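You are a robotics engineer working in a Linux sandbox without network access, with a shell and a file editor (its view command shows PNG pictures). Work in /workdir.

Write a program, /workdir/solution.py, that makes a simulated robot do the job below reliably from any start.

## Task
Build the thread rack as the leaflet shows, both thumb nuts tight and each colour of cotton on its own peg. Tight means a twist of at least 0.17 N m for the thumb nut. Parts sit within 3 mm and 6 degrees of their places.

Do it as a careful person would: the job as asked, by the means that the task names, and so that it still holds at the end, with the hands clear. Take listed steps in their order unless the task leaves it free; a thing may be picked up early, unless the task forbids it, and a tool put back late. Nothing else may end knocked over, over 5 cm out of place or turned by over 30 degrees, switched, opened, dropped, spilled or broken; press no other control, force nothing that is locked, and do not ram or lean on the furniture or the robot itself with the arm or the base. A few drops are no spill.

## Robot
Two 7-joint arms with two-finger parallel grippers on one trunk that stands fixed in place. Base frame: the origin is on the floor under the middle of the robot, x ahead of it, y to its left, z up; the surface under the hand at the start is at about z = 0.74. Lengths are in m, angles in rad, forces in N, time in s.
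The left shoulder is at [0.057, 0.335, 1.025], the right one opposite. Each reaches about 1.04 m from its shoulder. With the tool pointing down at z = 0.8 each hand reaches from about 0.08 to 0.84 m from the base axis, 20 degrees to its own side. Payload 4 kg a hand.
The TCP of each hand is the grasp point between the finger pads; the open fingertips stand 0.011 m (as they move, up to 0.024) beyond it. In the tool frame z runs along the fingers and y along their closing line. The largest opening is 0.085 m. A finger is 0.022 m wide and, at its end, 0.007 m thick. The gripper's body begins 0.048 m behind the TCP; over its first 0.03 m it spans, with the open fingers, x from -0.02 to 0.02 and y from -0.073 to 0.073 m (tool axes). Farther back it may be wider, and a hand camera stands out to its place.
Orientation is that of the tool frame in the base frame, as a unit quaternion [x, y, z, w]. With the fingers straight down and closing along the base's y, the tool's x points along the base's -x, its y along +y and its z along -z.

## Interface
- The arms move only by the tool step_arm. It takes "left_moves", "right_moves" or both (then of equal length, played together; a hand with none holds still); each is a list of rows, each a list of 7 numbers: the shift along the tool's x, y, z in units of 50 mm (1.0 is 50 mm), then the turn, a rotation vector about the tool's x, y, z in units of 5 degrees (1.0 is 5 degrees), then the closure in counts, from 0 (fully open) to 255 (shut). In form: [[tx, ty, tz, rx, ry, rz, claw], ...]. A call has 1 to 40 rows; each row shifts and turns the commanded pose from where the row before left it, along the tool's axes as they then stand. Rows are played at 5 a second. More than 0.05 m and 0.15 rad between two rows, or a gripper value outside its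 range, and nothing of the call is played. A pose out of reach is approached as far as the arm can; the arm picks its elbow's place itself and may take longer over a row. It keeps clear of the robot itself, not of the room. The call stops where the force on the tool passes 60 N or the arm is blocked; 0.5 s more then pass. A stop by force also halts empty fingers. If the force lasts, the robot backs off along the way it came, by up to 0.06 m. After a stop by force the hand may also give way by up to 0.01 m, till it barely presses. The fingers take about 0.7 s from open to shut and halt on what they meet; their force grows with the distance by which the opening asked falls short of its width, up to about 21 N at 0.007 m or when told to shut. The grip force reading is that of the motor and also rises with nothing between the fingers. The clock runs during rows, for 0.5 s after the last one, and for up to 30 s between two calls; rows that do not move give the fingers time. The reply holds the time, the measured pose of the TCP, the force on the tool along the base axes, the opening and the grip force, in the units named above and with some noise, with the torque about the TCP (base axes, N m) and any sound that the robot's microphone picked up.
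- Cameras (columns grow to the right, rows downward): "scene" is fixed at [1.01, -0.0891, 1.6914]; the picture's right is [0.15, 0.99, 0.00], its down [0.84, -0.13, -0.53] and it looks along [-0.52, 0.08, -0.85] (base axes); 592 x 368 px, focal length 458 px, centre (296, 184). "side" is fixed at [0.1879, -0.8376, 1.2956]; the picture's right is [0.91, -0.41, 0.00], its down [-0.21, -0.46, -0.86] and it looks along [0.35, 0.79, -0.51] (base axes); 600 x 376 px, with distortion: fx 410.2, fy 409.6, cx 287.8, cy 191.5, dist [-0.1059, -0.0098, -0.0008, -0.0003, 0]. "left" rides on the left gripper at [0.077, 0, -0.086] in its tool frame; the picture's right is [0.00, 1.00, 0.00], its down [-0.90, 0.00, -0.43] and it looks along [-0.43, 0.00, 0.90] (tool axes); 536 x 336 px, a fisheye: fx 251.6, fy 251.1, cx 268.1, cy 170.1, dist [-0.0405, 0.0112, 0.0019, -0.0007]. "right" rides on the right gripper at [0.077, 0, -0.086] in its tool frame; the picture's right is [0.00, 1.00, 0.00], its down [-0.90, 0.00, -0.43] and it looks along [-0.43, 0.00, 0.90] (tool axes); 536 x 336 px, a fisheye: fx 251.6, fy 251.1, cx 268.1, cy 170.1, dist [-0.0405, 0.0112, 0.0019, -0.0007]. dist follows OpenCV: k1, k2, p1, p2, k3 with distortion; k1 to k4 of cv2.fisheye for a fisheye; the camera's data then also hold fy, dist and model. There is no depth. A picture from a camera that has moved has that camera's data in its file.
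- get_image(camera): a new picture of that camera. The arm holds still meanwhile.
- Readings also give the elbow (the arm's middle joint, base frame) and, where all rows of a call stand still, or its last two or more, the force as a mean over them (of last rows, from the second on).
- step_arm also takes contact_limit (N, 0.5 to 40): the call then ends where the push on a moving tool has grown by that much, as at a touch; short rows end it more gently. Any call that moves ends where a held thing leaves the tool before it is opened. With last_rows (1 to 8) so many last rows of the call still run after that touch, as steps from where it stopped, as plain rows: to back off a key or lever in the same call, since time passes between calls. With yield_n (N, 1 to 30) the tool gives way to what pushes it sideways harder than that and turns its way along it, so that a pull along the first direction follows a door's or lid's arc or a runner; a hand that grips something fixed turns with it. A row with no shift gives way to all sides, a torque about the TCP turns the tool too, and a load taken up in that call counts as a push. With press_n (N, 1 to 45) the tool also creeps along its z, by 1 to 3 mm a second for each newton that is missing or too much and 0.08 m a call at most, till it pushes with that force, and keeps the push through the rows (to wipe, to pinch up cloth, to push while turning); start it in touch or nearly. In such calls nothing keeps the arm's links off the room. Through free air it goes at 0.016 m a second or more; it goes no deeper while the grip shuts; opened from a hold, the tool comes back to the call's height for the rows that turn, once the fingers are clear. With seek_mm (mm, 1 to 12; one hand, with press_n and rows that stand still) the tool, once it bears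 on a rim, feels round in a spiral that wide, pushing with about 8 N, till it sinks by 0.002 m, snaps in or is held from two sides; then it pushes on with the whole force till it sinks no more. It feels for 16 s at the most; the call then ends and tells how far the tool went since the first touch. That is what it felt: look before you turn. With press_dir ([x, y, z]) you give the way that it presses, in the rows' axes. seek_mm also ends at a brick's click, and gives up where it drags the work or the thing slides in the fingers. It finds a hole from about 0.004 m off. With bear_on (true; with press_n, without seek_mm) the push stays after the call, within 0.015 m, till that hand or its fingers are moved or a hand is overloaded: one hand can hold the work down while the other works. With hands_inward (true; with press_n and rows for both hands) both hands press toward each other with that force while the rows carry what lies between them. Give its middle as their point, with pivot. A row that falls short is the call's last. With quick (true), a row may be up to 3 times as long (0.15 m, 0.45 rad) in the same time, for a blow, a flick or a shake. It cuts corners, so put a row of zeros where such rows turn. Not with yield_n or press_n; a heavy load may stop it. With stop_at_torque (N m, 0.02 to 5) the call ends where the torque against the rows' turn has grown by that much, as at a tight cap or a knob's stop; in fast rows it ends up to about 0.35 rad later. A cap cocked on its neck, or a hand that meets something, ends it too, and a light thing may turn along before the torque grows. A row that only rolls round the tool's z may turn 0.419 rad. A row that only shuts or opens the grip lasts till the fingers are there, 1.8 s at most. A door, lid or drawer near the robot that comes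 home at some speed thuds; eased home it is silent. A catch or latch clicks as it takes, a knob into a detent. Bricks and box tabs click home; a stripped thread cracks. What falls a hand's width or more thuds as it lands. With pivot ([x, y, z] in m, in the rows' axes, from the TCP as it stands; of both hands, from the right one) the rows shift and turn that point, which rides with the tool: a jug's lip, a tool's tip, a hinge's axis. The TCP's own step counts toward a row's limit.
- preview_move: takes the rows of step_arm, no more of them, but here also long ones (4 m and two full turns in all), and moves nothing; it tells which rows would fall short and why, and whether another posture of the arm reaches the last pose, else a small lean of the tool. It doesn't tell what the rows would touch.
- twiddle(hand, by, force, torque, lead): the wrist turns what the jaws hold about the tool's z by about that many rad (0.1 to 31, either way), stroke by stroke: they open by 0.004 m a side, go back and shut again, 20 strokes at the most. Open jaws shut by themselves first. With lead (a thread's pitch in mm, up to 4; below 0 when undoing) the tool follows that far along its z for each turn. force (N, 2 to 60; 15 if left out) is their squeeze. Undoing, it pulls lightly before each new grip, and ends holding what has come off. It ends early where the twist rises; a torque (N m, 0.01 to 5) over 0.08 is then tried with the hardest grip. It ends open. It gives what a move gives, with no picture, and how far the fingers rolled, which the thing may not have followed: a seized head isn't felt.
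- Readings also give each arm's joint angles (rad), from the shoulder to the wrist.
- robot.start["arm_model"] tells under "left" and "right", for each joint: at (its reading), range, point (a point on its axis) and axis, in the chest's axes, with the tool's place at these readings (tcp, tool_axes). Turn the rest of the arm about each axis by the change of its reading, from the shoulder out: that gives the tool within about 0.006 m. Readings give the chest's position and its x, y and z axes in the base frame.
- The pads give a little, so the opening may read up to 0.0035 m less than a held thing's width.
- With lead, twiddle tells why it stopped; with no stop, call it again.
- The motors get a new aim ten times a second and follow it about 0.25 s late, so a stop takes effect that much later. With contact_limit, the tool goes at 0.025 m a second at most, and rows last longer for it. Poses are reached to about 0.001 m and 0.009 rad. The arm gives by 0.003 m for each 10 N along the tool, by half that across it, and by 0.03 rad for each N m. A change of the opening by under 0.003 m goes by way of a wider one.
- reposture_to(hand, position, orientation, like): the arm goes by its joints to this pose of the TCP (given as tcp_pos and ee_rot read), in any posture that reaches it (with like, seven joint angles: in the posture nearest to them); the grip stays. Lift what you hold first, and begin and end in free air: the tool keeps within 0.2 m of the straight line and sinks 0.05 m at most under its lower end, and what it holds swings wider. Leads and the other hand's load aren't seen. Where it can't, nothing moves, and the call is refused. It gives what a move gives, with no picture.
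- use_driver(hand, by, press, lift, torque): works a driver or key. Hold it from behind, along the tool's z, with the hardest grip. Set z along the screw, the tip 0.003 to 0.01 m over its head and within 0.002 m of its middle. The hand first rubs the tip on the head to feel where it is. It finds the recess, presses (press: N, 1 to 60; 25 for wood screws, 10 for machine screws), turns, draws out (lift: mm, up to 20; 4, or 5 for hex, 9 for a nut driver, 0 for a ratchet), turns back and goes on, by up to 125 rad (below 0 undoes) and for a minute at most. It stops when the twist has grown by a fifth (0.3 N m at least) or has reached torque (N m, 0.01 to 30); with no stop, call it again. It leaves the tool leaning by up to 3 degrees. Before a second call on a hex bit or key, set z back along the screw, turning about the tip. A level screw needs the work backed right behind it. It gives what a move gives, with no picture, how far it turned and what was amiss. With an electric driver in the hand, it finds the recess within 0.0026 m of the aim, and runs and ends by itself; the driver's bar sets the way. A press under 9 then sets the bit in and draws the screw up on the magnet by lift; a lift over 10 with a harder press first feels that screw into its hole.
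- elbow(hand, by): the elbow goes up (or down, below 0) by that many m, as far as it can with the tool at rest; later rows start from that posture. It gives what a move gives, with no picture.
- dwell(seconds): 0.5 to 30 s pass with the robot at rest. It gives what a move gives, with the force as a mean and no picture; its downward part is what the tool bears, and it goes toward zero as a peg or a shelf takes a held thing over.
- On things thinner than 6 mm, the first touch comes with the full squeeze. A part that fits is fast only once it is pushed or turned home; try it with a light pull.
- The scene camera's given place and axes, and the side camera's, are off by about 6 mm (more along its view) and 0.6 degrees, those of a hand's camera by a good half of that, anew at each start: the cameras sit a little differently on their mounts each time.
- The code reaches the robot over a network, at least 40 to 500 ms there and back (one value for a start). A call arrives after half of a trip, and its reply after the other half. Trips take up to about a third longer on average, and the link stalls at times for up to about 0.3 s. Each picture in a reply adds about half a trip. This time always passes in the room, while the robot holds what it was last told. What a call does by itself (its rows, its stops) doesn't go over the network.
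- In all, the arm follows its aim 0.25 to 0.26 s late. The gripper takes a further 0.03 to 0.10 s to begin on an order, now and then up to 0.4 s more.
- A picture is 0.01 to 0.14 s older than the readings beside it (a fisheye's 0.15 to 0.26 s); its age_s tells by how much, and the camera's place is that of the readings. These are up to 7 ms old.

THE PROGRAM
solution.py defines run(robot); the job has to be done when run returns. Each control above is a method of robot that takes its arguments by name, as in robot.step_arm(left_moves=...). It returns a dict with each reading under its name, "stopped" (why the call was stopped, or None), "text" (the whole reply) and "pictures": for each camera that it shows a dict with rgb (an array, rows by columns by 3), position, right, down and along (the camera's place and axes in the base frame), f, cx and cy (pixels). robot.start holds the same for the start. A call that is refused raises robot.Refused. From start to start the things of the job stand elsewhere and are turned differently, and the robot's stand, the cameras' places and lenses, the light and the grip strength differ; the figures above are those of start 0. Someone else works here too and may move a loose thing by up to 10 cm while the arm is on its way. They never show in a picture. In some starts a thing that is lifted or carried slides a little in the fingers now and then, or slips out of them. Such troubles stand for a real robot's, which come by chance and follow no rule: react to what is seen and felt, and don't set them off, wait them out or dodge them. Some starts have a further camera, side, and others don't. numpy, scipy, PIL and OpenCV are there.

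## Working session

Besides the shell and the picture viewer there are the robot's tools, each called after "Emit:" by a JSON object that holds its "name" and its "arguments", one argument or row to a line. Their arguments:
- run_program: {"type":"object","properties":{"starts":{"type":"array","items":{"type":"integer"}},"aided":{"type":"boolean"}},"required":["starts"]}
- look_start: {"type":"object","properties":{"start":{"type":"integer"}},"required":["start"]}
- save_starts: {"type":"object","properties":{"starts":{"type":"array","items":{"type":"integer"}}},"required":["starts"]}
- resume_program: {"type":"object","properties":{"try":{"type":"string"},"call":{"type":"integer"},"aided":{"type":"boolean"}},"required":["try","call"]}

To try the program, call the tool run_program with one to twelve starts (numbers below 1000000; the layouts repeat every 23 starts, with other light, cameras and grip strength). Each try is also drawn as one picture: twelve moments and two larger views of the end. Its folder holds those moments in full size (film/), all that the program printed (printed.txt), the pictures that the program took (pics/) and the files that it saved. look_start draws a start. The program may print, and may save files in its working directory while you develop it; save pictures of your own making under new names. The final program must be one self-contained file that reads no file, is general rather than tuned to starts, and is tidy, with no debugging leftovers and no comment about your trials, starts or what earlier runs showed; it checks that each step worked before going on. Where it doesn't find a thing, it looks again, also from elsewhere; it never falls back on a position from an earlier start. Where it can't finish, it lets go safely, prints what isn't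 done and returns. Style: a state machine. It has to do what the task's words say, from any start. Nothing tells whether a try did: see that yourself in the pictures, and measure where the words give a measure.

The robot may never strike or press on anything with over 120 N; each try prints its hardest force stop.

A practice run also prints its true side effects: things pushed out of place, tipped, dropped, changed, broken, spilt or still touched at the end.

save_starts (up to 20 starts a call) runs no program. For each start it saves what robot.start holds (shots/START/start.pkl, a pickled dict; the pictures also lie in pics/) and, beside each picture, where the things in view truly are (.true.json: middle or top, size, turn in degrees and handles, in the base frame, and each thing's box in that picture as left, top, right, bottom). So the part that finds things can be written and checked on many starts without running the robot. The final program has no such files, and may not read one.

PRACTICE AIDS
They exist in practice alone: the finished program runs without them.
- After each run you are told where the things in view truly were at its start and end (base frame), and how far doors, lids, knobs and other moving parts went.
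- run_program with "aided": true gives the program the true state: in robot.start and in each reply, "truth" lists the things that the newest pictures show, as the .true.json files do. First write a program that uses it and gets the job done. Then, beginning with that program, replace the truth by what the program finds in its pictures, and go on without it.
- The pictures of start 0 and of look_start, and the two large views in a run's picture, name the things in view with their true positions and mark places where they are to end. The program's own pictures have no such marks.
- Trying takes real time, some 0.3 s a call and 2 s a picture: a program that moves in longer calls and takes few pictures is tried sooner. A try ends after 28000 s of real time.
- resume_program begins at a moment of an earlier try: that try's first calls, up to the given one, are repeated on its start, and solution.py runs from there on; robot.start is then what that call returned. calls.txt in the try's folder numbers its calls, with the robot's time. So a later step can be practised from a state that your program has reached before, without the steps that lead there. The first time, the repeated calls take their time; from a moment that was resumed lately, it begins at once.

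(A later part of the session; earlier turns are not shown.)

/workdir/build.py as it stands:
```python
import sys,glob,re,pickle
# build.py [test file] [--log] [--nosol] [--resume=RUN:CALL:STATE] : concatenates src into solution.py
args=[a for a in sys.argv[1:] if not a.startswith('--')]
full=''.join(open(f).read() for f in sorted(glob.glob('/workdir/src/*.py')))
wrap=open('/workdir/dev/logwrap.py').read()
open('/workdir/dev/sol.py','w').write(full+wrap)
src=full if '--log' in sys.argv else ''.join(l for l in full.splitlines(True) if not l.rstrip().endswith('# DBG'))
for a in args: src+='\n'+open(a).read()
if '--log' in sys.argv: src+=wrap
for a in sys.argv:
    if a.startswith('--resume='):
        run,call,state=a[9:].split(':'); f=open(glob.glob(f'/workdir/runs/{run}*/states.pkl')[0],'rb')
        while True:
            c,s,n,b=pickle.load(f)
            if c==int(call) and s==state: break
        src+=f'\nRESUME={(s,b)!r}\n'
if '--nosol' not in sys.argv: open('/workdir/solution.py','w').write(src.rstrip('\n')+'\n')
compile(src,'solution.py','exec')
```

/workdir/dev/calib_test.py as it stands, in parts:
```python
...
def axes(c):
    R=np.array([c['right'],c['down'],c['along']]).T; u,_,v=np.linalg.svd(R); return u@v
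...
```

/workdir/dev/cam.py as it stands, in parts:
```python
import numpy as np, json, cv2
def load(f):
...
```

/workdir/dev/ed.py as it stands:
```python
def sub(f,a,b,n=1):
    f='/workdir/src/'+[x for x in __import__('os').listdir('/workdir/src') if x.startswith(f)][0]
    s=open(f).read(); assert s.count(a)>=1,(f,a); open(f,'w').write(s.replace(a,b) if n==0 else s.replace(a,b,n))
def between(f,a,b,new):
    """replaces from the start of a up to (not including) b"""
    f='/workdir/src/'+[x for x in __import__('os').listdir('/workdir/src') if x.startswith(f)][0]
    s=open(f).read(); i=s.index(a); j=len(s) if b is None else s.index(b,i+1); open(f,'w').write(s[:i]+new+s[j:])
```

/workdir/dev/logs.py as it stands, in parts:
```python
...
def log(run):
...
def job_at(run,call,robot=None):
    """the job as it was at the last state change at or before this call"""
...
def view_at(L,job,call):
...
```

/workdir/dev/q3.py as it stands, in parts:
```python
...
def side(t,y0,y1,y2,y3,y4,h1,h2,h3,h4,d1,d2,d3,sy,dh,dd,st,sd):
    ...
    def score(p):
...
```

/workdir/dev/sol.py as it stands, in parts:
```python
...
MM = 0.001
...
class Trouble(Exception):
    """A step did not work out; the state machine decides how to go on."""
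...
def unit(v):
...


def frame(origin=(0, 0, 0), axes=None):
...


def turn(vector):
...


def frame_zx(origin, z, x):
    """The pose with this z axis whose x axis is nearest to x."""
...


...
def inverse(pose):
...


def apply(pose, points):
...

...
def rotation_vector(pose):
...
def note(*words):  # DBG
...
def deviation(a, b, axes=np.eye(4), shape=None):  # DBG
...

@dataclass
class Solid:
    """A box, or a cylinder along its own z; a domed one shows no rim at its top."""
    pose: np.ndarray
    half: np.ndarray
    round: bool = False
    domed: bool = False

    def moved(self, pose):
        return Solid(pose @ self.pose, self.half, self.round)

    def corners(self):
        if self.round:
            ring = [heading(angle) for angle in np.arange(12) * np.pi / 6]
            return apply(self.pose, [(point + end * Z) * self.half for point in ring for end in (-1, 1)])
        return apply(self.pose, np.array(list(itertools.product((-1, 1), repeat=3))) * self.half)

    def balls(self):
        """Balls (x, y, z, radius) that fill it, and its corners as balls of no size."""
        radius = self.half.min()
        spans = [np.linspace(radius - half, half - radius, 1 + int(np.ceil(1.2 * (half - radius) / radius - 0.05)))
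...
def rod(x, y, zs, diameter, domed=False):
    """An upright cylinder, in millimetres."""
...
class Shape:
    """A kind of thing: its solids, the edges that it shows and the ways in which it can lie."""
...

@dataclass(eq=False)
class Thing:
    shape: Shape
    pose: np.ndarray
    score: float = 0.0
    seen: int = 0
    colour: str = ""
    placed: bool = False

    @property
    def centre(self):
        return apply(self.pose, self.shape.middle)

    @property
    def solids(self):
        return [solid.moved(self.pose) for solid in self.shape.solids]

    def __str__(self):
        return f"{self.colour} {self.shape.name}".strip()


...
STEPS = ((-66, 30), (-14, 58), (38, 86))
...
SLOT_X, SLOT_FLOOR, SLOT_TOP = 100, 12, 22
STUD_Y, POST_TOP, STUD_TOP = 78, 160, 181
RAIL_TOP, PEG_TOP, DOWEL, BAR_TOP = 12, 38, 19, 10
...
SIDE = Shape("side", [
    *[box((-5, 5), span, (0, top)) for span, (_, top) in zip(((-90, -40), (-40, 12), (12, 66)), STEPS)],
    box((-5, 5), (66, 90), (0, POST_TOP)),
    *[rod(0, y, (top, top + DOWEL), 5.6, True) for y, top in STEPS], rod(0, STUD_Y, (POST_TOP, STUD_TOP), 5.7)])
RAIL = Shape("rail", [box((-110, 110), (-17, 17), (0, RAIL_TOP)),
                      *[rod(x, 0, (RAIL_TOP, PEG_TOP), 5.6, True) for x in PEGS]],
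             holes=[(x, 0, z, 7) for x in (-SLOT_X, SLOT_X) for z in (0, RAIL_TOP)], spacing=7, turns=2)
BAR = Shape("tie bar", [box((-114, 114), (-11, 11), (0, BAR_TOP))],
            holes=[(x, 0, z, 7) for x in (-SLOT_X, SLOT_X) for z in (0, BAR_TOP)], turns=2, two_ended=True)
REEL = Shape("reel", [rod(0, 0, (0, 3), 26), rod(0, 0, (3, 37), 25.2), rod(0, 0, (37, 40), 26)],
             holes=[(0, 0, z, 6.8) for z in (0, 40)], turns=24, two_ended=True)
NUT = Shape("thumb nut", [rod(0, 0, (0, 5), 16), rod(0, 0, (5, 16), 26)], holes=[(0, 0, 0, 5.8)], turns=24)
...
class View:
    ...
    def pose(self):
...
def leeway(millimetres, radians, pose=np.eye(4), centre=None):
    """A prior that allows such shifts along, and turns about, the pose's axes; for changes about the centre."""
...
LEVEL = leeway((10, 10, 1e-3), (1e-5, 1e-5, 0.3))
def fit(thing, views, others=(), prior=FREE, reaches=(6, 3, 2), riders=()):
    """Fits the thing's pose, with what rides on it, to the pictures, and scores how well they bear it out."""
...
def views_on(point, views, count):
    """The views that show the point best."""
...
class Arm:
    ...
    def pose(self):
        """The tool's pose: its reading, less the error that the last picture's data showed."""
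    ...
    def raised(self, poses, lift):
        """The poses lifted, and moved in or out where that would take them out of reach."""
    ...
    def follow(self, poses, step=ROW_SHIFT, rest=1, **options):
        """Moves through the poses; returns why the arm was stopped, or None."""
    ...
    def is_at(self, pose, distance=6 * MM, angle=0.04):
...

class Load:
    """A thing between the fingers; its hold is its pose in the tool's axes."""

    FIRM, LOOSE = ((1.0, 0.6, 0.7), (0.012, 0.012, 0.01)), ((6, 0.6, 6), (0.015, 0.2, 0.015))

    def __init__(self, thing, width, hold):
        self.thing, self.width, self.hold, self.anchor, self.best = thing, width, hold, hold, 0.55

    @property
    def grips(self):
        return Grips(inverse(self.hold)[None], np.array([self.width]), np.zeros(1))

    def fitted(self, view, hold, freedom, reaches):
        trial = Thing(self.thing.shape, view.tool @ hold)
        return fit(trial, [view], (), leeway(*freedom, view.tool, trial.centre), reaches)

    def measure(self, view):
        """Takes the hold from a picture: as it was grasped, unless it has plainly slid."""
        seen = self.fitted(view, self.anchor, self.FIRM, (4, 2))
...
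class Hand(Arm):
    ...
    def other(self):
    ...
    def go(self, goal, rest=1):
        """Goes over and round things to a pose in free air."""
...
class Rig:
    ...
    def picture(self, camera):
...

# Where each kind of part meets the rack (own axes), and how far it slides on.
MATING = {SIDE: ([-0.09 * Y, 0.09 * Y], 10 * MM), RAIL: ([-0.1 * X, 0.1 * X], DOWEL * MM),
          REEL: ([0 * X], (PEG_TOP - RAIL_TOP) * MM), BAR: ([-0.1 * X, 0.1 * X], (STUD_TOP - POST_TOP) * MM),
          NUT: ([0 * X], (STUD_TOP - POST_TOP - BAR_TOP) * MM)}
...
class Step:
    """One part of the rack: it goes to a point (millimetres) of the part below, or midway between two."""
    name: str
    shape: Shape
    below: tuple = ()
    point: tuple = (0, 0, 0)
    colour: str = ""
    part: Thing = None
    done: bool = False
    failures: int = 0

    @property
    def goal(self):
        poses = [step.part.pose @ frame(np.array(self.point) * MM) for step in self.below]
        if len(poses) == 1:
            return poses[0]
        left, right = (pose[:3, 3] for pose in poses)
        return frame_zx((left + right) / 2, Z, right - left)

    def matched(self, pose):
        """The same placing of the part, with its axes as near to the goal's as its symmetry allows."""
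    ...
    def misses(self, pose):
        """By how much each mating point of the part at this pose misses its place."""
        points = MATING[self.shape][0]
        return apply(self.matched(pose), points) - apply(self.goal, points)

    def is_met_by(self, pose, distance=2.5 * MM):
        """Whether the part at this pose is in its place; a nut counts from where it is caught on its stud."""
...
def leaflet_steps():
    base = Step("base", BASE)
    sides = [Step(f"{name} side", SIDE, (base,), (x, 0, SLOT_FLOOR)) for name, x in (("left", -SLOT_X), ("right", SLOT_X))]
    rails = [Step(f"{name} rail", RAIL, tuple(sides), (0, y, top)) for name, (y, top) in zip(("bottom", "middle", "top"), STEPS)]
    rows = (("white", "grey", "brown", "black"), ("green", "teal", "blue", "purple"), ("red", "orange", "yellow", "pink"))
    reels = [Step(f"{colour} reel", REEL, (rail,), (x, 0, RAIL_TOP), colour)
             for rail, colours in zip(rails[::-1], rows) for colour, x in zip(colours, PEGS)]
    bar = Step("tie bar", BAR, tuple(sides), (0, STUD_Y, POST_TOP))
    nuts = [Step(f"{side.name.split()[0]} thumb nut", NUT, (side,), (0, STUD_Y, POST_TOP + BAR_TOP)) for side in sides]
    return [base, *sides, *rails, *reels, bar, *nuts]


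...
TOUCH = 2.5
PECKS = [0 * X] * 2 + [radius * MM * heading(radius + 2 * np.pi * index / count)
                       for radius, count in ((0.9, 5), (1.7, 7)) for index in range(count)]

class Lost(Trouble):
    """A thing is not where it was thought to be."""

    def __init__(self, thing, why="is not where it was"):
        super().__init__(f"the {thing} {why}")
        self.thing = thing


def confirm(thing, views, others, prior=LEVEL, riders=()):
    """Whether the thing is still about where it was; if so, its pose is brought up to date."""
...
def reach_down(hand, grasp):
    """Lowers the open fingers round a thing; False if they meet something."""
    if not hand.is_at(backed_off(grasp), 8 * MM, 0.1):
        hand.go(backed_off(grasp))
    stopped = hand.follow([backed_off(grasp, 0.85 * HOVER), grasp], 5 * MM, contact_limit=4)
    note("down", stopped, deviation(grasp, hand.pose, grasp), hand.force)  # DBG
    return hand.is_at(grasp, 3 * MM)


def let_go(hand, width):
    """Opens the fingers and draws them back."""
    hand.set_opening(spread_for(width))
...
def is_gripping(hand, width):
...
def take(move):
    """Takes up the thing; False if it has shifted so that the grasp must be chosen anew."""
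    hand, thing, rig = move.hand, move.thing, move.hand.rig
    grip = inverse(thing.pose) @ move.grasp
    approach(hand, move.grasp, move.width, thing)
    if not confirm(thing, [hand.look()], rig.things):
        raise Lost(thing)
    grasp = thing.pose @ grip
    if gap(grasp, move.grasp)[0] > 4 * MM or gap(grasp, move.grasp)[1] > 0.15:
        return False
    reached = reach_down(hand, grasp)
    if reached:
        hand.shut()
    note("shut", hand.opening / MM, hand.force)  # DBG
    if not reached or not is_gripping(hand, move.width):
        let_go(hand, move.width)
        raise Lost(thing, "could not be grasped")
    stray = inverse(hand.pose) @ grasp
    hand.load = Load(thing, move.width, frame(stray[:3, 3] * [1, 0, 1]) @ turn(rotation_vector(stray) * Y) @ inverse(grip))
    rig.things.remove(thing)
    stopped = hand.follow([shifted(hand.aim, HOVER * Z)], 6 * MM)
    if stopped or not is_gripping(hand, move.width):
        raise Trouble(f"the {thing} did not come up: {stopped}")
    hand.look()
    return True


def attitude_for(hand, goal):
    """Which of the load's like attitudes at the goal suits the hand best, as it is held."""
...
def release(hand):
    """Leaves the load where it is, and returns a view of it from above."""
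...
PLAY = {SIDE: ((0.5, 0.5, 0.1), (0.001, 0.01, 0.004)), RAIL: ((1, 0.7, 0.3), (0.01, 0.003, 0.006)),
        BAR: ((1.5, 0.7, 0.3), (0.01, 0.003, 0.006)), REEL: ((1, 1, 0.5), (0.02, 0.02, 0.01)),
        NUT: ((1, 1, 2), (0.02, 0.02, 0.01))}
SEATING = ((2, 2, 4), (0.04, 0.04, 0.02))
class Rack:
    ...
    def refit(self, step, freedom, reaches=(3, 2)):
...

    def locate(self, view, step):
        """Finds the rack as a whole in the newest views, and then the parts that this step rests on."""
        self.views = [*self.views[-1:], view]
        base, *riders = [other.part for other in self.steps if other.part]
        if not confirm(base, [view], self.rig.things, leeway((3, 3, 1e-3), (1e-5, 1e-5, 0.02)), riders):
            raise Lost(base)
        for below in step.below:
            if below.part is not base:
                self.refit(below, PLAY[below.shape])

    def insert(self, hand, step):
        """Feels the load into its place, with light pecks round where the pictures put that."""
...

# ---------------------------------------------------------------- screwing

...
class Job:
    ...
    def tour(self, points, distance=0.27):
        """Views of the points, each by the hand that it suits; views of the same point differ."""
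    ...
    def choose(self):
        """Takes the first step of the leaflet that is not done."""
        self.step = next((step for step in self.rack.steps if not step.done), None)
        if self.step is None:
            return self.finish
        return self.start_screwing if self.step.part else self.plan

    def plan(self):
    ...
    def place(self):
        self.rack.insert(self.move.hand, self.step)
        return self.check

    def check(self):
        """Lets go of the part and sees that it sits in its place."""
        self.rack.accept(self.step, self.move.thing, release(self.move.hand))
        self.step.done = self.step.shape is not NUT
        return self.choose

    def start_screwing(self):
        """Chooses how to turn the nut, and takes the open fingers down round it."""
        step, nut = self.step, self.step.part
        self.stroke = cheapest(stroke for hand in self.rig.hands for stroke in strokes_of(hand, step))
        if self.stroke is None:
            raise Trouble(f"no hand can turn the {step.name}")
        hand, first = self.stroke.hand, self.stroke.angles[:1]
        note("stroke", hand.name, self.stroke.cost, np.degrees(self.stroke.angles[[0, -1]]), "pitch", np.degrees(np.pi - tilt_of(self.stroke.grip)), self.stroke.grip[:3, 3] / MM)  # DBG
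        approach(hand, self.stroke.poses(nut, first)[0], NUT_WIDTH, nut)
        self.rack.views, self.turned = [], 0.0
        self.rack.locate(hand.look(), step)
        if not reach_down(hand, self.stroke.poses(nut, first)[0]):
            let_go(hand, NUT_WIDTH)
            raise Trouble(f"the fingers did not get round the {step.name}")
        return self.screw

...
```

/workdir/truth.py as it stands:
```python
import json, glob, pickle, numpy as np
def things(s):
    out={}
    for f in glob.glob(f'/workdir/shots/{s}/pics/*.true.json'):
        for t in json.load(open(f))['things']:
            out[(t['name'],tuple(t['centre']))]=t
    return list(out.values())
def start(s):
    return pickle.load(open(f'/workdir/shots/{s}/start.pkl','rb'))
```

View /workdir/v/a.png

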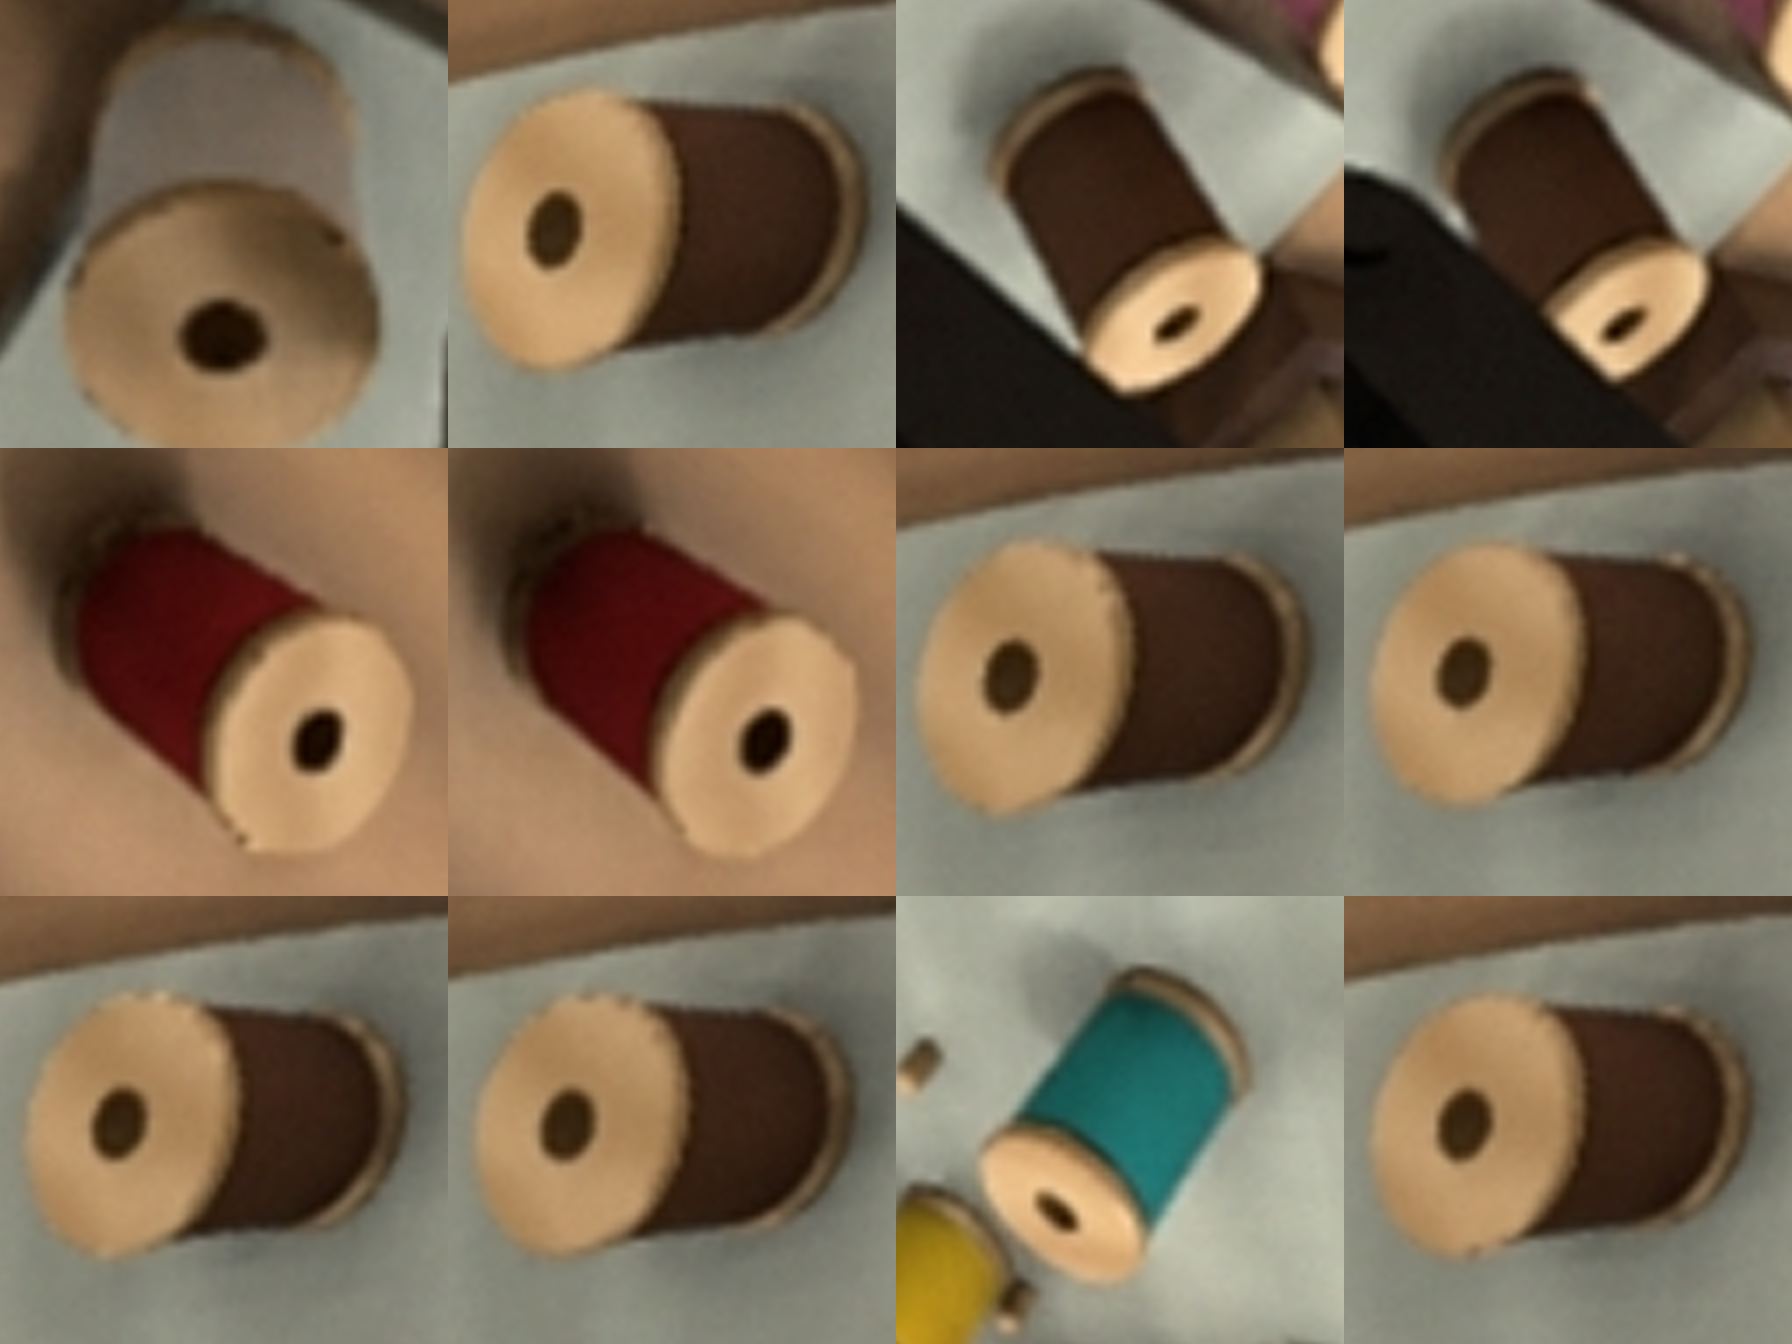

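```bash
cd /workdir/dev && cat > r4.py <<'E'
from vt import *
from logs import *
L=log('014_start7'); job=job_at('014_start7',557)
reels=[x for x in job.rig.things if x.shape is REEL]
V=[view_at(L,job,c) for c in range(20,560) if L[c][0]=='get_image']
P=[(r,[v for v in views_on(r.centre,V,10)]) for r in reels]
j2=job_at('014_start7',563); load=j2.move.hand.load; H=[view_at(L,j2,c) for c in (563,565,567)]
def mk(f,D,C,H): return Shape("reel",[rod(0,0,(0,f),D),rod(0,0,(f,40-f),C),rod(0,0,(40-f,40),D)],holes=[(0,0,z,H) for z in (0,40)],turns=24,two_ended=True)
def ev(p,show=False):
    sh=mk(*p); s=[fit(Thing(sh,r.pose),vs,[o for o in job.rig.things if o is not r],LEVEL,(2,2)).score for r,vs in P]
    h=[fit(Thing(sh,v.tool@load.anchor),[v],(),LEVEL,(3,2,2)) for v in H]
    if show:
        for t,v in zip(h,H): print(round(t.score,2),deviation(v.tool@load.anchor,t.pose,v.tool,sh).round(2), deviation(v.tool@load.anchor,fit(t,[v]).pose,v.tool,sh).round(2))
    return np.mean(s),np.mean([t.score for t in h])
np.set_printoptions(precision=3)
p=[4,26,25.2,7.2]
for it in range(2):
    for k,steps in enumerate(((3,3.5,4,4.5,5),(25.6,26,26.4,26.8,27.2),(24,24.4,24.8,25.2,25.5),(6.8,7,7.2,7.4,7.6))):
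        sc=np.array([ev(p[:k]+[s]+p[k+1:]) for s in steps]); p[k]=steps[int(np.argmax(sc@[1,.4]))]; print(k,sc.T.ravel(),p)
ev(p,True)
E
python3 r4.py
```

```text
0 [0.652 0.646 0.646 0.651 0.658 0.485 0.53  0.553 0.602 0.614] [5, 26, 25.2, 7.2]
1 [0.641 0.658 0.653 0.641 0.621 0.611 0.614 0.582 0.522 0.482] [5, 26, 25.2, 7.2]
2 [0.646 0.654 0.658 0.658 0.644 0.511 0.541 0.593 0.614 0.63 ] [5, 26, 25.2, 7.2]
3 [0.661 0.66  0.658 0.655 0.65  0.593 0.606 0.614 0.615 0.611] [5, 26, 25.2, 7.2]
0 [0.652 0.646 0.646 0.651 0.658 0.485 0.53  0.553 0.602 0.614] [5, 26, 25.2, 7.2]
1 [0.641 0.658 0.653 0.641 0.621 0.611 0.614 0.582 0.522 0.482] [5, 26, 25.2, 7.2]
2 [0.646 0.654 0.658 0.658 0.644 0.511 0.541 0.593 0.614 0.63 ] [5, 26, 25.2, 7.2]
3 [0.661 0.66  0.658 0.655 0.65  0.593 0.606 0.614 0.615 0.611] [5, 26, 25.2, 7.2]
0.64 [ 0.44  0.39  0.   -0.    0.   -1.5 ] [ 0.5   0.36  0.04  0.23  0.58 -1.5 ]
0.62 [  0.44   0.37   0.01   0.11   0.16 -10.96] [  0.05   0.35   0.64   0.33   0.99 -10.96]
0.58 [ 0.37  0.46  0.01  0.05  0.07 -5.03] [-0.11  0.46  0.79  0.02  0.67 -5.03]
```

```bash
cd /workdir/dev && python3 - <<'E'
from ed import *
sub('20','''[rod(0, 0, (0, 3), 26), rod(0, 0, (3, 37), 25.2), rod(0, 0, (37, 40), 26)],
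             holes=[(0, 0, z, 6.8)''','''[rod(0, 0, (0, 5), 26), rod(0, 0, (5, 35), 25.2), rod(0, 0, (35, 40), 26)],
             holes=[(0, 0, z, 7.2)''')
between('50','class Load:','    @property\n    def grips','''class Load:
    """A thing between the fingers; its hold is its pose in the tool's axes."""

    # How far the hold may be off: across the pads, along their closing line, and upward as it was taken.
    FIRM, LOOSE = ((1.0, 0.6, 0.06), (0.008, 0.002, 0.008)), ((6, 0.6, 6), (0.015, 0.2, 0.015))

    def __init__(self, thing, width, hold, upward):
        self.thing, self.width, self.hold, self.anchor, self.best = thing, width, hold, hold, 0.55
        self.axes = frame_zx(0 * Z, upward * [1, 0, 1], np.cross(Y, upward))

''')
sub('50','leeway(*freedom, view.tool, trial.centre)','leeway(*freedom, view.tool @ self.axes, trial.centre)')
sub('70','''    hand.load = Load(thing, move.width, frame(stray[:3, 3] * [1, 0, 1]) @ turn(rotation_vector(stray) * Y) @ inverse(grip))
''','''    hold = frame(stray[:3, 3] * [1, 0, 1]) @ turn(rotation_vector(stray) * Y) @ inverse(grip)
    hand.load = Load(thing, move.width, hold, hand.pose[2, :3])
''')
between('65','# Where each kind of part','@dataclass(eq=False)\nclass Step','''@dataclass
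class Joint:
    """How a kind of part meets the rack, in millimetres of the rack's axes.

    Its ends go in one after the other; each is aimed by its inset toward the part's middle,
    and goes in where it misses its opening by less than its window.
    """
    ends: np.ndarray
    depth: float
    windows: tuple = ((1.1, 1.1), (1.1, 1.1))
    insets: tuple = (0, 0)


ONE_END, TWO_ENDS = np.zeros((1, 3)), np.array([-SLOT_X * X, SLOT_X * X])
JOINTS = {SIDE: Joint(np.array([-90 * Y, 90 * Y]), SLOT_TOP - SLOT_FLOOR, ((0.55, 4), (4, 0.8)), (3, 0.5)),
          RAIL: Joint(TWO_ENDS, DOWEL), REEL: Joint(ONE_END, PEG_TOP - RAIL_TOP),
          BAR: Joint(TWO_ENDS, STUD_TOP - POST_TOP), NUT: Joint(ONE_END, STUD_TOP - POST_TOP - BAR_TOP)}


''')
sub('65','''        """By how much each mating point of the part at this pose misses its place."""
        points = MATING[self.shape][0]
        return apply(self.matched(pose), points) - apply(self.goal, points)''','''        """By how much each end of the part at this pose misses its place, in the goal's axes."""
        ends = JOINTS[self.shape].ends * MM
        return apply(inverse(self.goal) @ self.matched(pose), ends) - ends''')
between('70','PECKS = [','class Lost','\n\n')
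sub('70','''    note("down", stopped, deviation(grasp, hand.pose, grasp), hand.force)  # DBG
''','''    note("down", stopped, deviation(grasp, hand.pose, grasp), hand.force)  # DBG
    if not stopped and not hand.is_at(grasp, 1.5 * MM, 0.015):
        hand.aim = hand.pose
        hand.follow([grasp], MM, contact_limit=4)
        note("  homed", deviation(grasp, hand.pose, grasp), hand.force)  # DBG
''')
between('70','    def locate(self','# ---------------------------------------------------------------- screwing','''    def locate(self, views, step):
        """Finds the rack as a whole in the views, and then the parts that this step rests on."""
        self.views = views
        base, *riders = [other.part for other in self.steps if other.part]
        if not confirm(base, views, self.rig.things, leeway((3, 3, 1e-3), (1e-5, 1e-5, 0.02)), riders):
            raise Lost(base)
        for below in step.below:
            if below.part is not base:
                self.refit(below, PLAY[below.shape])

    def sits(self, step, least):
        """Whether the newest views show the step's part in its place, with at least this score."""
        part = step.part
        astray = fit(Thing(part.shape, part.pose), self.views, [other for other in self.rig.things if other is not part],
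                     leeway(*SEATING, part.pose, part.centre))
        self.refit(step, PLAY[step.shape])
        note("  astray", astray.score, step.misses(astray.pose).ravel() / MM)  # DBG
        if astray.score > part.score + 0.05 and not step.is_met_by(astray.pose):
            return False
        return part.score >= least and step.is_met_by(part.pose)

    def accept(self, step, thing, views, least):
        """Counts the thing as part of the rack if the views show it in its place; a nut may still stand high."""
        self.locate(views, step)
        before, step.part = thing.pose, thing
        thing.pose = step.goal @ frame((step.shape is NUT) * np.clip(step.misses(before)[0, 2], 0, 6 * MM) * Z)
        thing.placed = self.sits(step, least)
        if not thing.placed:
            step.part, thing.pose = None, before
        return thing.placed


class Fitting:
    """Feels a load into its place, end by end, with light pecks where the opening is likeliest to be."""

    OVER, STROKE, CAUGHT, PECKS = 3 * MM, 9 * MM, 2.5 * MM, 24
    GRID = np.stack(np.meshgrid(*[np.arange(-4, 4.1, 0.25)] * 2, indexing="ij"), axis=-1)

    def __init__(self, rack, hand, step):
        self.rack, self.hand, self.step, self.joint = rack, hand, step, JOINTS[step.shape]
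        self.attitude, self.depth = attitude_for(hand, step.goal), self.joint.depth * MM
        if self.attitude is None:
            raise Trouble(f"the {step.name} cannot go into its place as it is held")
        near_camera = (self.attitude @ inverse(hand.load.hold) @ frame(0.01 * X))[:3, 3]
        self.order = np.argsort(np.linalg.norm(self.joint.ends * MM - near_camera, axis=1))
        self.ends = self.joint.ends[self.order] * MM
        self.along = unit(self.ends[-1] - self.ends[0])
        spread = np.sum(self.GRID ** 2, axis=-1)
        self.beliefs = [np.exp(-spread / 1.3) + 0.05 * np.exp(-spread / 6) for _ in self.ends]

    def tool_pose(self, offsets):
        """The tool's pose at which the ends stand so far from their places."""
        ends = self.ends + offsets
        tilted = frame(ends[0]) @ turn(np.cross(self.along, unit(ends[-1] - ends[0]))) @ frame(-self.ends[0])
        return self.step.goal @ tilted @ self.attitude @ inverse(self.hand.load.hold)

    def at_heights(self, offsets, heights):
        return self.tool_pose(np.c_[offsets[:, :2], np.broadcast_to(heights, len(offsets))])

    def look(self):
        """Where the ends stand, by a new picture."""
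        hand = self.hand
        if not is_gripping(hand, hand.load.width):
            raise Trouble(f"the {hand.load.thing} has left the fingers")
        self.rack.locate([*self.rack.views[-1:], hand.look()], self.step)
        return self.step.misses(hand.load.thing.pose)[self.order]

    def hover(self):
        """Brings the load to just over its place, the first end lowest."""
        hand, level, self.rack.views = self.hand, 0 * self.ends, []
        heights = self.depth + self.STROKE * np.arange(len(self.ends))
        hand.go(hand.raised(self.at_heights(level, heights)[None], 0.03)[0])
        self.look()
        hand.follow([self.at_heights(level, heights + 8 * MM)], 5 * MM, contact_limit=TOUCH)
        return self.look()

    def peck(self, end, offsets):
        """Tries to get this end in, while the ends before it stay in; returns where they all stand then."""
        hand, window, belief = self.hand, np.array(self.joint.windows[end]), self.beliefs[end]
        inset = self.joint.insets[end] * MM * self.along * (1 if end == 0 else -1)
        chance = ndimage.gaussian_filter(belief, 0.6 * window / 0.25, mode="constant")
        aims = offsets.copy()
        aims[end:] = inset + np.r_[self.GRID.reshape(-1, 2)[chance.argmax()], 0] * MM
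        aims += ((aims[end] - aims) @ self.along)[:, None] * self.along
        over = self.depth + self.OVER + self.STROKE * np.maximum(np.arange(len(aims)) - end, -1)
        hand.follow([self.at_heights(offsets, over), self.at_heights(aims, over)], 2 * MM, contact_limit=10)
        stopped = hand.follow([self.at_heights(aims, over - self.STROKE * (np.arange(len(aims)) >= end))], 0.8 * MM,
                              contact_limit=5 if len(aims) == 1 else 3)
        offsets = self.look()
        note("PECK", self.step.name, end, aims[end, :2] / MM, "->", offsets.ravel() / MM, "stop" if stopped else "free", hand.force)  # DBG
        if offsets[end, 2] > self.depth - self.CAUGHT:
            belief *= 1 - 0.9 * np.exp(-np.sum(((self.GRID - (offsets[end] - inset)[:2] / MM) / window) ** 2, axis=-1) ** 2)
        return offsets

    def push_home(self, offsets):
        for _ in range(4):
            self.hand.follow([self.at_heights(offsets, height) for height in (min(offsets[:, 2].min(), 3 * MM), -1.5 * MM)],
                             np.array([3 * MM, MM]), contact_limit=8)
            offsets = self.look()
            note("HOME", self.step.name, offsets.ravel() / MM, self.hand.force)  # DBG
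            if offsets[:, 2].max() < 2 * MM:
                return
        raise Trouble(f"the {self.step.name} does not go all the way in")

    def run(self):
        offsets = self.hover()
        for _ in range(self.PECKS):
            outside = np.flatnonzero(offsets[:, 2] > self.depth - self.CAUGHT)
            if not len(outside):
                return None if self.step.shape is NUT else self.push_home(offsets)
            offsets = self.peck(outside[0], offsets)
        raise Trouble(f"the {self.step.name} did not find its place")


''')
sub('80','''        self.rack.insert(self.move.hand, self.step)''','''        Fitting(self.rack, self.move.hand, self.step).run()''')
sub('80','''        self.rack.accept(self.step, self.move.thing, release(self.move.hand))
        self.step.done = self.step.shape is not NUT
        return self.choose
''','''        rack, step, thing = self.rack, self.step, self.move.thing
        if not (rack.accept(step, thing, [release(self.move.hand)], 0.45)
                or rack.accept(step, thing, self.tour([thing.centre] * 3), 0.33)):
            raise Lost(thing, "does not sit in its place")
        step.done = step.shape is not NUT
        return self.choose
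''')
sub('80','''        self.rack.views, self.turned = [], 0.0
        self.rack.locate(hand.look(), step)''','''        self.rack.locate([hand.look()], step)
        self.turned = 0.0''')
E
grep -n "MATING" ../src/*; cd .. && python3 build.py --log && python3 -c "import sys; sys.path.insert(0,'dev'); import sol"
```

```text
(no output)
```

```bash
cd /workdir/dev && python3 - <<'E'
from ed import *
sub('70','''        return thing.placed

''','''        return thing.placed

    def review(self, views):
        """Brings every part's pose up to date; returns the steps whose parts are plainly out of place."""
        self.locate(views, self.steps[0])
        return [step for step in self.steps[1:] if step.part and not self.sits(step, 0.28) and step.part.seen > 80]

''')
sub('80','''        self.step = next((step for step in self.rack.steps if not step.done), None)
        if self.step is None:
            return self.finish
        return self.start_screwing if self.step.part else self.plan
''','''        self.step = next((step for step in self.rack.steps if not step.done), self.rack.steps[-1])
        if self.step.inspect_first or self.step.done:
            return self.inspect
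        return self.start_screwing if self.step.part else self.plan

    def inspect(self):
        """Looks the rack over from several sides, and takes up again a step whose part is out of place."""
        steps = self.rack.steps
        points = [apply(side.goal, np.array([0, y, z]) * MM) for side in steps[1:3]
                  for y, z in ((STUD_Y, POST_TOP), (STUD_Y, POST_TOP), STEPS[1])]
        for step in self.rack.review(self.tour(points, 0.24))[::-1]:
            step.done = False
            if any(other.part and step in other.below for other in steps):
                print(f"The {step.name} is out of place under other parts.")
                return self.finish
            thing, step.part, thing.placed = step.part, None, False
            raise Lost(thing, "is out of place")
        self.step.inspect_first = False
        return self.finish if self.step.done else self.choose
''')
sub('65','''    failures: int = 0
''','''    failures: int = 0
    inspect_first: bool = False
''')
sub('65','''    return [base, *sides''','''    rails[0].inspect_first = bar.inspect_first = True
    return [base, *sides''')
sub('80','''            thing, step.part, thing.placed = step.part, None, False
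''','''            thing = step.part
            step.part, thing.placed = None, False
''')
E
cd .. && python3 build.py --log
```

```text
(no output)
```

Emit:
{"name": "run_program", "arguments": {
  "starts": [7,3,0,1],
  "aided": true
}}

```text
start 7: the program ran to its end; ended at 4029 s after 1270 calls; force stops 0; side effects: none; picture: runs/017_start7/film.png
truly, at the start (base frame, m): rack base middle [0.423, -0.473, 0.753], turned -84.0 degrees; red cotton reel middle [0.603, -0.173, 0.76], turned -89.0 degrees; orange cotton reel middle [0.249, -0.194, 0.776], turned 11.0 degrees; yellow cotton reel middle [0.283, -0.153, 0.776], turned 178.0 degrees; pink cotton reel middle [0.569, -0.258, 0.76], turned -104.0 degrees; green cotton reel middle [0.268, -0.252, 0.776], turned -79.0 degrees; teal cotton reel middle [0.348, -0.224, 0.776], turned 151.0 degrees; blue cotton reel middle [0.229, -0.148, 0.76], turned 144.0 degrees; purple cotton reel middle [0.26, -0.053, 0.76], turned 143.0 degrees; white cotton reel middle [0.526, -0.083, 0.776], turned 97.0 degrees; grey cotton reel middle [0.347, -0.302, 0.776], turned 65.0 degrees; brown cotton reel middle [0.521, -0.247, 0.776], turned -72.0 degrees; black cotton reel middle [0.214, -0.259, 0.76], turned 80.0 degrees; dark tie bar middle [0.45, -0.195, 0.761], turned -90.0 degrees; stepped side middle [0.469, -0.784, 0.836], turned 171.0 degrees; stepped side middle [0.525, -0.793, 0.836], turned 171.0 degrees
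truly, at the end (base frame, m): rack base middle [0.424, -0.472, 0.753], turned -84.0 degrees; red cotton reel middle [0.353, -0.414, 0.814], turned -99.0 degrees; orange cotton reel middle [0.357, -0.458, 0.814], turned -150.0 degrees; yellow cotton reel middle [0.362, -0.502, 0.814], turned 4.0 degrees; pink cotton reel middle [0.367, -0.545, 0.814], turned 124.0 degrees; green cotton reel middle [0.405, -0.408, 0.842], turned -105.0 degrees; teal cotton reel middle [0.409, -0.452, 0.842], turned 155.0 degrees; blue cotton reel middle [0.414, -0.496, 0.842], turned 113.0 degrees; purple cotton reel middle [0.419, -0.54, 0.842], turned 61.0 degrees; white cotton reel middle [0.456, -0.402, 0.87], turned 134.0 degrees; grey cotton reel middle [0.461, -0.446, 0.87], turned -20.0 degrees; brown cotton reel middle [0.465, -0.49, 0.87], turned -157.0 degrees; black cotton reel middle [0.47, -0.533, 0.87], turned 167.0 degrees; dark tie bar middle [0.502, -0.464, 0.917], turned 96.0 degrees; stepped side middle [0.413, -0.373, 0.842], turned -84.0 degrees; stepped side middle [0.435, -0.572, 0.842], turned -84.0 degrees
middle rail: the rail is not where it was
left thumb nut: the left thumb nut turns without getting tight
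left thumb nut: the left thumb nut turns without getting tight
left thumb nut: the left thumb nut turns without getting tight
left thumb nut: the left thumb nut turns without getting tight
left thumb nut: the left thumb nut turns without getting tight
left thumb nut: the left thumb nut turns without getting tight
left thumb nut: the left thumb nut turns without getting tight
left thumb nut: the left thumb nut turns without getting tight
left thumb nut: the left thumb nut turns without getting tight
Not done: left thumb nut, right thumb nut

start 3: the program ran to its end; ended at 813 s after 657 calls; force stops 0; side effects: none; picture: runs/017_start3/film.png
truly, at the start (base frame, m): rack base middle [0.348, -0.452, 0.753], turned -171.0 degrees; red cotton reel middle [0.545, -0.442, 0.76], turned 93.0 degrees; orange cotton reel middle [0.229, -0.27, 0.76], turned 155.0 degrees; yellow cotton reel middle [0.53, -0.261, 0.776], turned 118.0 degrees; pink cotton reel middle [0.336, -0.124, 0.776], turned 21.0 degrees; green cotton reel middle [0.223, -0.121, 0.76], turned 144.0 degrees; teal cotton reel middle [0.579, -0.129, 0.76], turned 92.0 degrees; blue cotton reel middle [0.28, -0.134, 0.776], turned -178.0 degrees; purple cotton reel middle [0.404, -0.121, 0.776], turned -122.0 degrees; white cotton reel middle [0.576, -0.085, 0.76], turned 53.0 degrees; grey cotton reel middle [0.286, -0.301, 0.776], turned 159.0 degrees; brown cotton reel middle [0.357, -0.291, 0.776], turned -144.0 degrees; black cotton reel middle [0.211, -0.208, 0.76], turned -15.0 degrees; dark tie bar middle [0.45, -0.195, 0.761], turned -90.0 degrees; stepped side middle [0.44, -0.751, 0.836], turned -179.0 degrees; stepped side middle [0.497, -0.75, 0.836], turned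 -179.0 degrees
truly, at the end (base frame, m): rack base middle [0.348, -0.452, 0.753], turned -171.0 degrees; red cotton reel middle [0.545, -0.442, 0.76], turned 93.0 degrees; orange cotton reel middle [0.229, -0.27, 0.76], turned 155.0 degrees; yellow cotton reel middle [0.53, -0.261, 0.776], turned 118.0 degrees; pink cotton reel middle [0.336, -0.124, 0.776], turned 21.0 degrees; green cotton reel middle [0.223, -0.121, 0.76], turned 144.0 degrees; teal cotton reel middle [0.579, -0.129, 0.76], turned 92.0 degrees; blue cotton reel middle [0.28, -0.134, 0.776], turned -178.0 degrees; purple cotton reel middle [0.404, -0.121, 0.776], turned -122.0 degrees; white cotton reel middle [0.576, -0.085, 0.76], turned 53.0 degrees; grey cotton reel middle [0.286, -0.301, 0.776], turned 159.0 degrees; brown cotton reel middle [0.357, -0.291, 0.776], turned -144.0 degrees; black cotton reel middle [0.211, -0.208, 0.76], turned -15.0 degrees; dark tie bar middle [0.45, -0.195, 0.761], turned -90.0 degrees; stepped side middle [0.249, -0.466, 0.842], turned -171.0 degrees; stepped side middle [0.447, -0.436, 0.842], turned -171.0 degrees
top rail: no way was found to carry the top rail
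top rail: no way was found to carry the top rail
top rail: no way was found to carry the top rail
top rail: no way was found to carry the top rail
top rail: no way was found to carry the top rail
top rail: no way was found to carry the top rail
top rail: no way was found to carry the top rail
top rail: no way was found to carry the top rail
top rail: no way was found to carry the top rail
Not done: top rail, white reel, grey reel, brown reel, black reel, green reel, teal reel, blue reel, purple reel, red reel, orange reel, yellow reel, pink reel, tie bar, left thumb nut, right thumb nut

start 0: the program ran to its end; ended at 1560 s after 776 calls; force stops 0; side effects: tr nut1 is still touched; picture: runs/017_start0/film.png
truly, at the start (base frame, m): rack base middle [0.608, -0.041, 0.753], turned 2.0 degrees; red cotton reel middle [0.36, 0.251, 0.76], turned 168.0 degrees; orange cotton reel middle [0.368, 0.342, 0.76], turned -61.0 degrees; yellow cotton reel middle [0.396, 0.031, 0.76], turned 21.0 degrees; pink cotton reel middle [0.726, 0.242, 0.76], turned 141.0 degrees; green cotton reel middle [0.455, 0.033, 0.76], turned -75.0 degrees; teal cotton reel middle [0.466, 0.216, 0.776], turned -62.0 degrees; blue cotton reel middle [0.55, 0.256, 0.776], turned -29.0 degrees; purple cotton reel middle [0.371, -0.044, 0.76], turned -147.0 degrees; white cotton reel middle [0.541, 0.114, 0.76], turned 15.0 degrees; grey cotton reel middle [0.405, 0.391, 0.76], turned 1.0 degrees; brown cotton reel middle [0.734, 0.336, 0.753], turned 84.0 degrees; black cotton reel middle [0.57, 0.403, 0.76], turned 166.0 degrees; dark tie bar middle [0.6, 0.255, 0.761], turned -90.0 degrees; stepped side middle [0.612, -0.353, 0.836], turned 167.0 degrees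; stepped side middle [0.667, -0.365, 0.836], turned 167.0 degrees
truly, at the end (base frame, m): rack base middle [0.608, -0.041, 0.753], turned 2.0 degrees; red cotton reel middle [0.544, -0.109, 0.814], turned 79.0 degrees; orange cotton reel middle [0.587, -0.107, 0.814], turned -152.0 degrees; yellow cotton reel middle [0.631, -0.105, 0.814], turned 41.0 degrees; pink cotton reel middle [0.675, -0.103, 0.814], turned 76.0 degrees; green cotton reel middle [0.542, -0.059, 0.842], turned -14.0 degrees; teal cotton reel middle [0.586, -0.057, 0.842], turned 179.0 degrees; blue cotton reel middle [0.63, -0.055, 0.842], turned -43.0 degrees; purple cotton reel middle [0.673, -0.052, 0.842], turned 142.0 degrees; white cotton reel middle [0.542, -0.006, 0.87], turned -86.0 degrees; grey cotton reel middle [0.586, -0.004, 0.87], turned -84.0 degrees; brown cotton reel middle [0.63, -0.001, 0.87], turned -178.0 degrees; black cotton reel middle [0.674, 0.001, 0.87], turned 94.0 degrees; dark tie bar middle [0.604, 0.038, 0.917], turned 2.0 degrees; stepped side middle [0.508, -0.045, 0.842], turned 2.0 degrees; stepped side middle [0.708, -0.036, 0.842], turned 2.0 degrees
yellow reel: the yellow reel cannot go into its place as it is held
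yellow reel: the yellow reel is not where it was
pink reel: the pink reel does not sit in its place
left thumb nut: the thumb nut does not sit in its place
left thumb nut: there is no free way for the left hand
left thumb nut: there is nowhere to set the thumb nut down
left thumb nut: there is nowhere to set the thumb nut down
left thumb nut: there is nowhere to set the thumb nut down
left thumb nut: there is nowhere to set the thumb nut down
left thumb nut: there is nowhere to set the thumb nut down
left thumb nut: there is nowhere to set the thumb nut down
left thumb nut: there is nowhere to set the thumb nut down
Not done: left thumb nut, right thumb nut

start 1: the program ran to its end; ended at 2206 s after 1645 calls; force stops 0; side effects: tr nut0 on the floor; picture: runs/017_start1/film.png
truly, at the start (base frame, m): rack base middle [0.682, 0.062, 0.753], turned 56.0 degrees; red cotton reel middle [0.636, 0.306, 0.76], turned -126.0 degrees; orange cotton reel middle [0.427, 0.124, 0.776], turned 50.0 degrees; yellow cotton reel middle [0.592, 0.414, 0.76], turned -164.0 degrees; pink cotton reel middle [0.515, 0.203, 0.776], turned -85.0 degrees; green cotton reel middle [0.524, 0.096, 0.753], turned 41.0 degrees; teal cotton reel middle [0.366, 0.294, 0.776], turned 110.0 degrees; blue cotton reel middle [0.339, 0.236, 0.776], turned -25.0 degrees; purple cotton reel middle [0.508, 0.449, 0.76], turned 56.0 degrees; white cotton reel middle [0.368, 0.137, 0.776], turned -161.0 degrees; grey cotton reel middle [0.397, 0.063, 0.76], turned -50.0 degrees; brown cotton reel middle [0.395, 0.177, 0.776], turned 124.0 degrees; black cotton reel middle [0.297, 0.285, 0.76], turned 172.0 degrees; dark tie bar middle [0.501, 0.289, 0.761], turned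 -48.0 degrees; stepped side middle [0.878, -0.126, 0.836], turned -136.0 degrees; stepped side middle [0.919, -0.086, 0.836], turned -136.0 degrees
truly, at the end (base frame, m): rack base middle [0.682, 0.062, 0.753], turned 56.0 degrees; red cotton reel middle [0.699, -0.03, 0.814], turned 140.0 degrees; orange cotton reel middle [0.724, 0.007, 0.814], turned 109.0 degrees; yellow cotton reel middle [0.749, 0.044, 0.814], turned 90.0 degrees; pink cotton reel middle [0.773, 0.08, 0.814], turned -40.0 degrees; green cotton reel middle [0.657, -0.001, 0.842], turned 10.0 degrees; teal cotton reel middle [0.682, 0.036, 0.842], turned 37.0 degrees; blue cotton reel middle [0.707, 0.071, 0.842], turned 49.0 degrees; purple cotton reel middle [0.731, 0.108, 0.842], turned -35.0 degrees; white cotton reel middle [0.615, 0.029, 0.87], turned -177.0 degrees; grey cotton reel middle [0.639, 0.066, 0.87], turned -37.0 degrees; brown cotton reel middle [0.664, 0.101, 0.87], turned 63.0 degrees; black cotton reel middle [0.689, 0.138, 0.87], turned 80.0 degrees; dark tie bar middle [0.618, 0.106, 0.917], turned 55.0 degrees; stepped side middle [0.626, -0.021, 0.842], turned 56.0 degrees; stepped side middle [0.739, 0.145, 0.842], turned 56.0 degrees
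left thumb nut: the thumb nut is not where it was
left thumb nut: the thumb nut does not sit in its place
right thumb nut: no right thumb nut is in sight
right thumb nut: no right thumb nut is in sight
right thumb nut: no right thumb nut is in sight
right thumb nut: no right thumb nut is in sight
right thumb nut: no right thumb nut is in sight
right thumb nut: no right thumb nut is in sight
right thumb nut: no right thumb nut is in sight
right thumb nut: no right thumb nut is in sight
right thumb nut: no right thumb nut is in sight
Not done: right thumb nut
```

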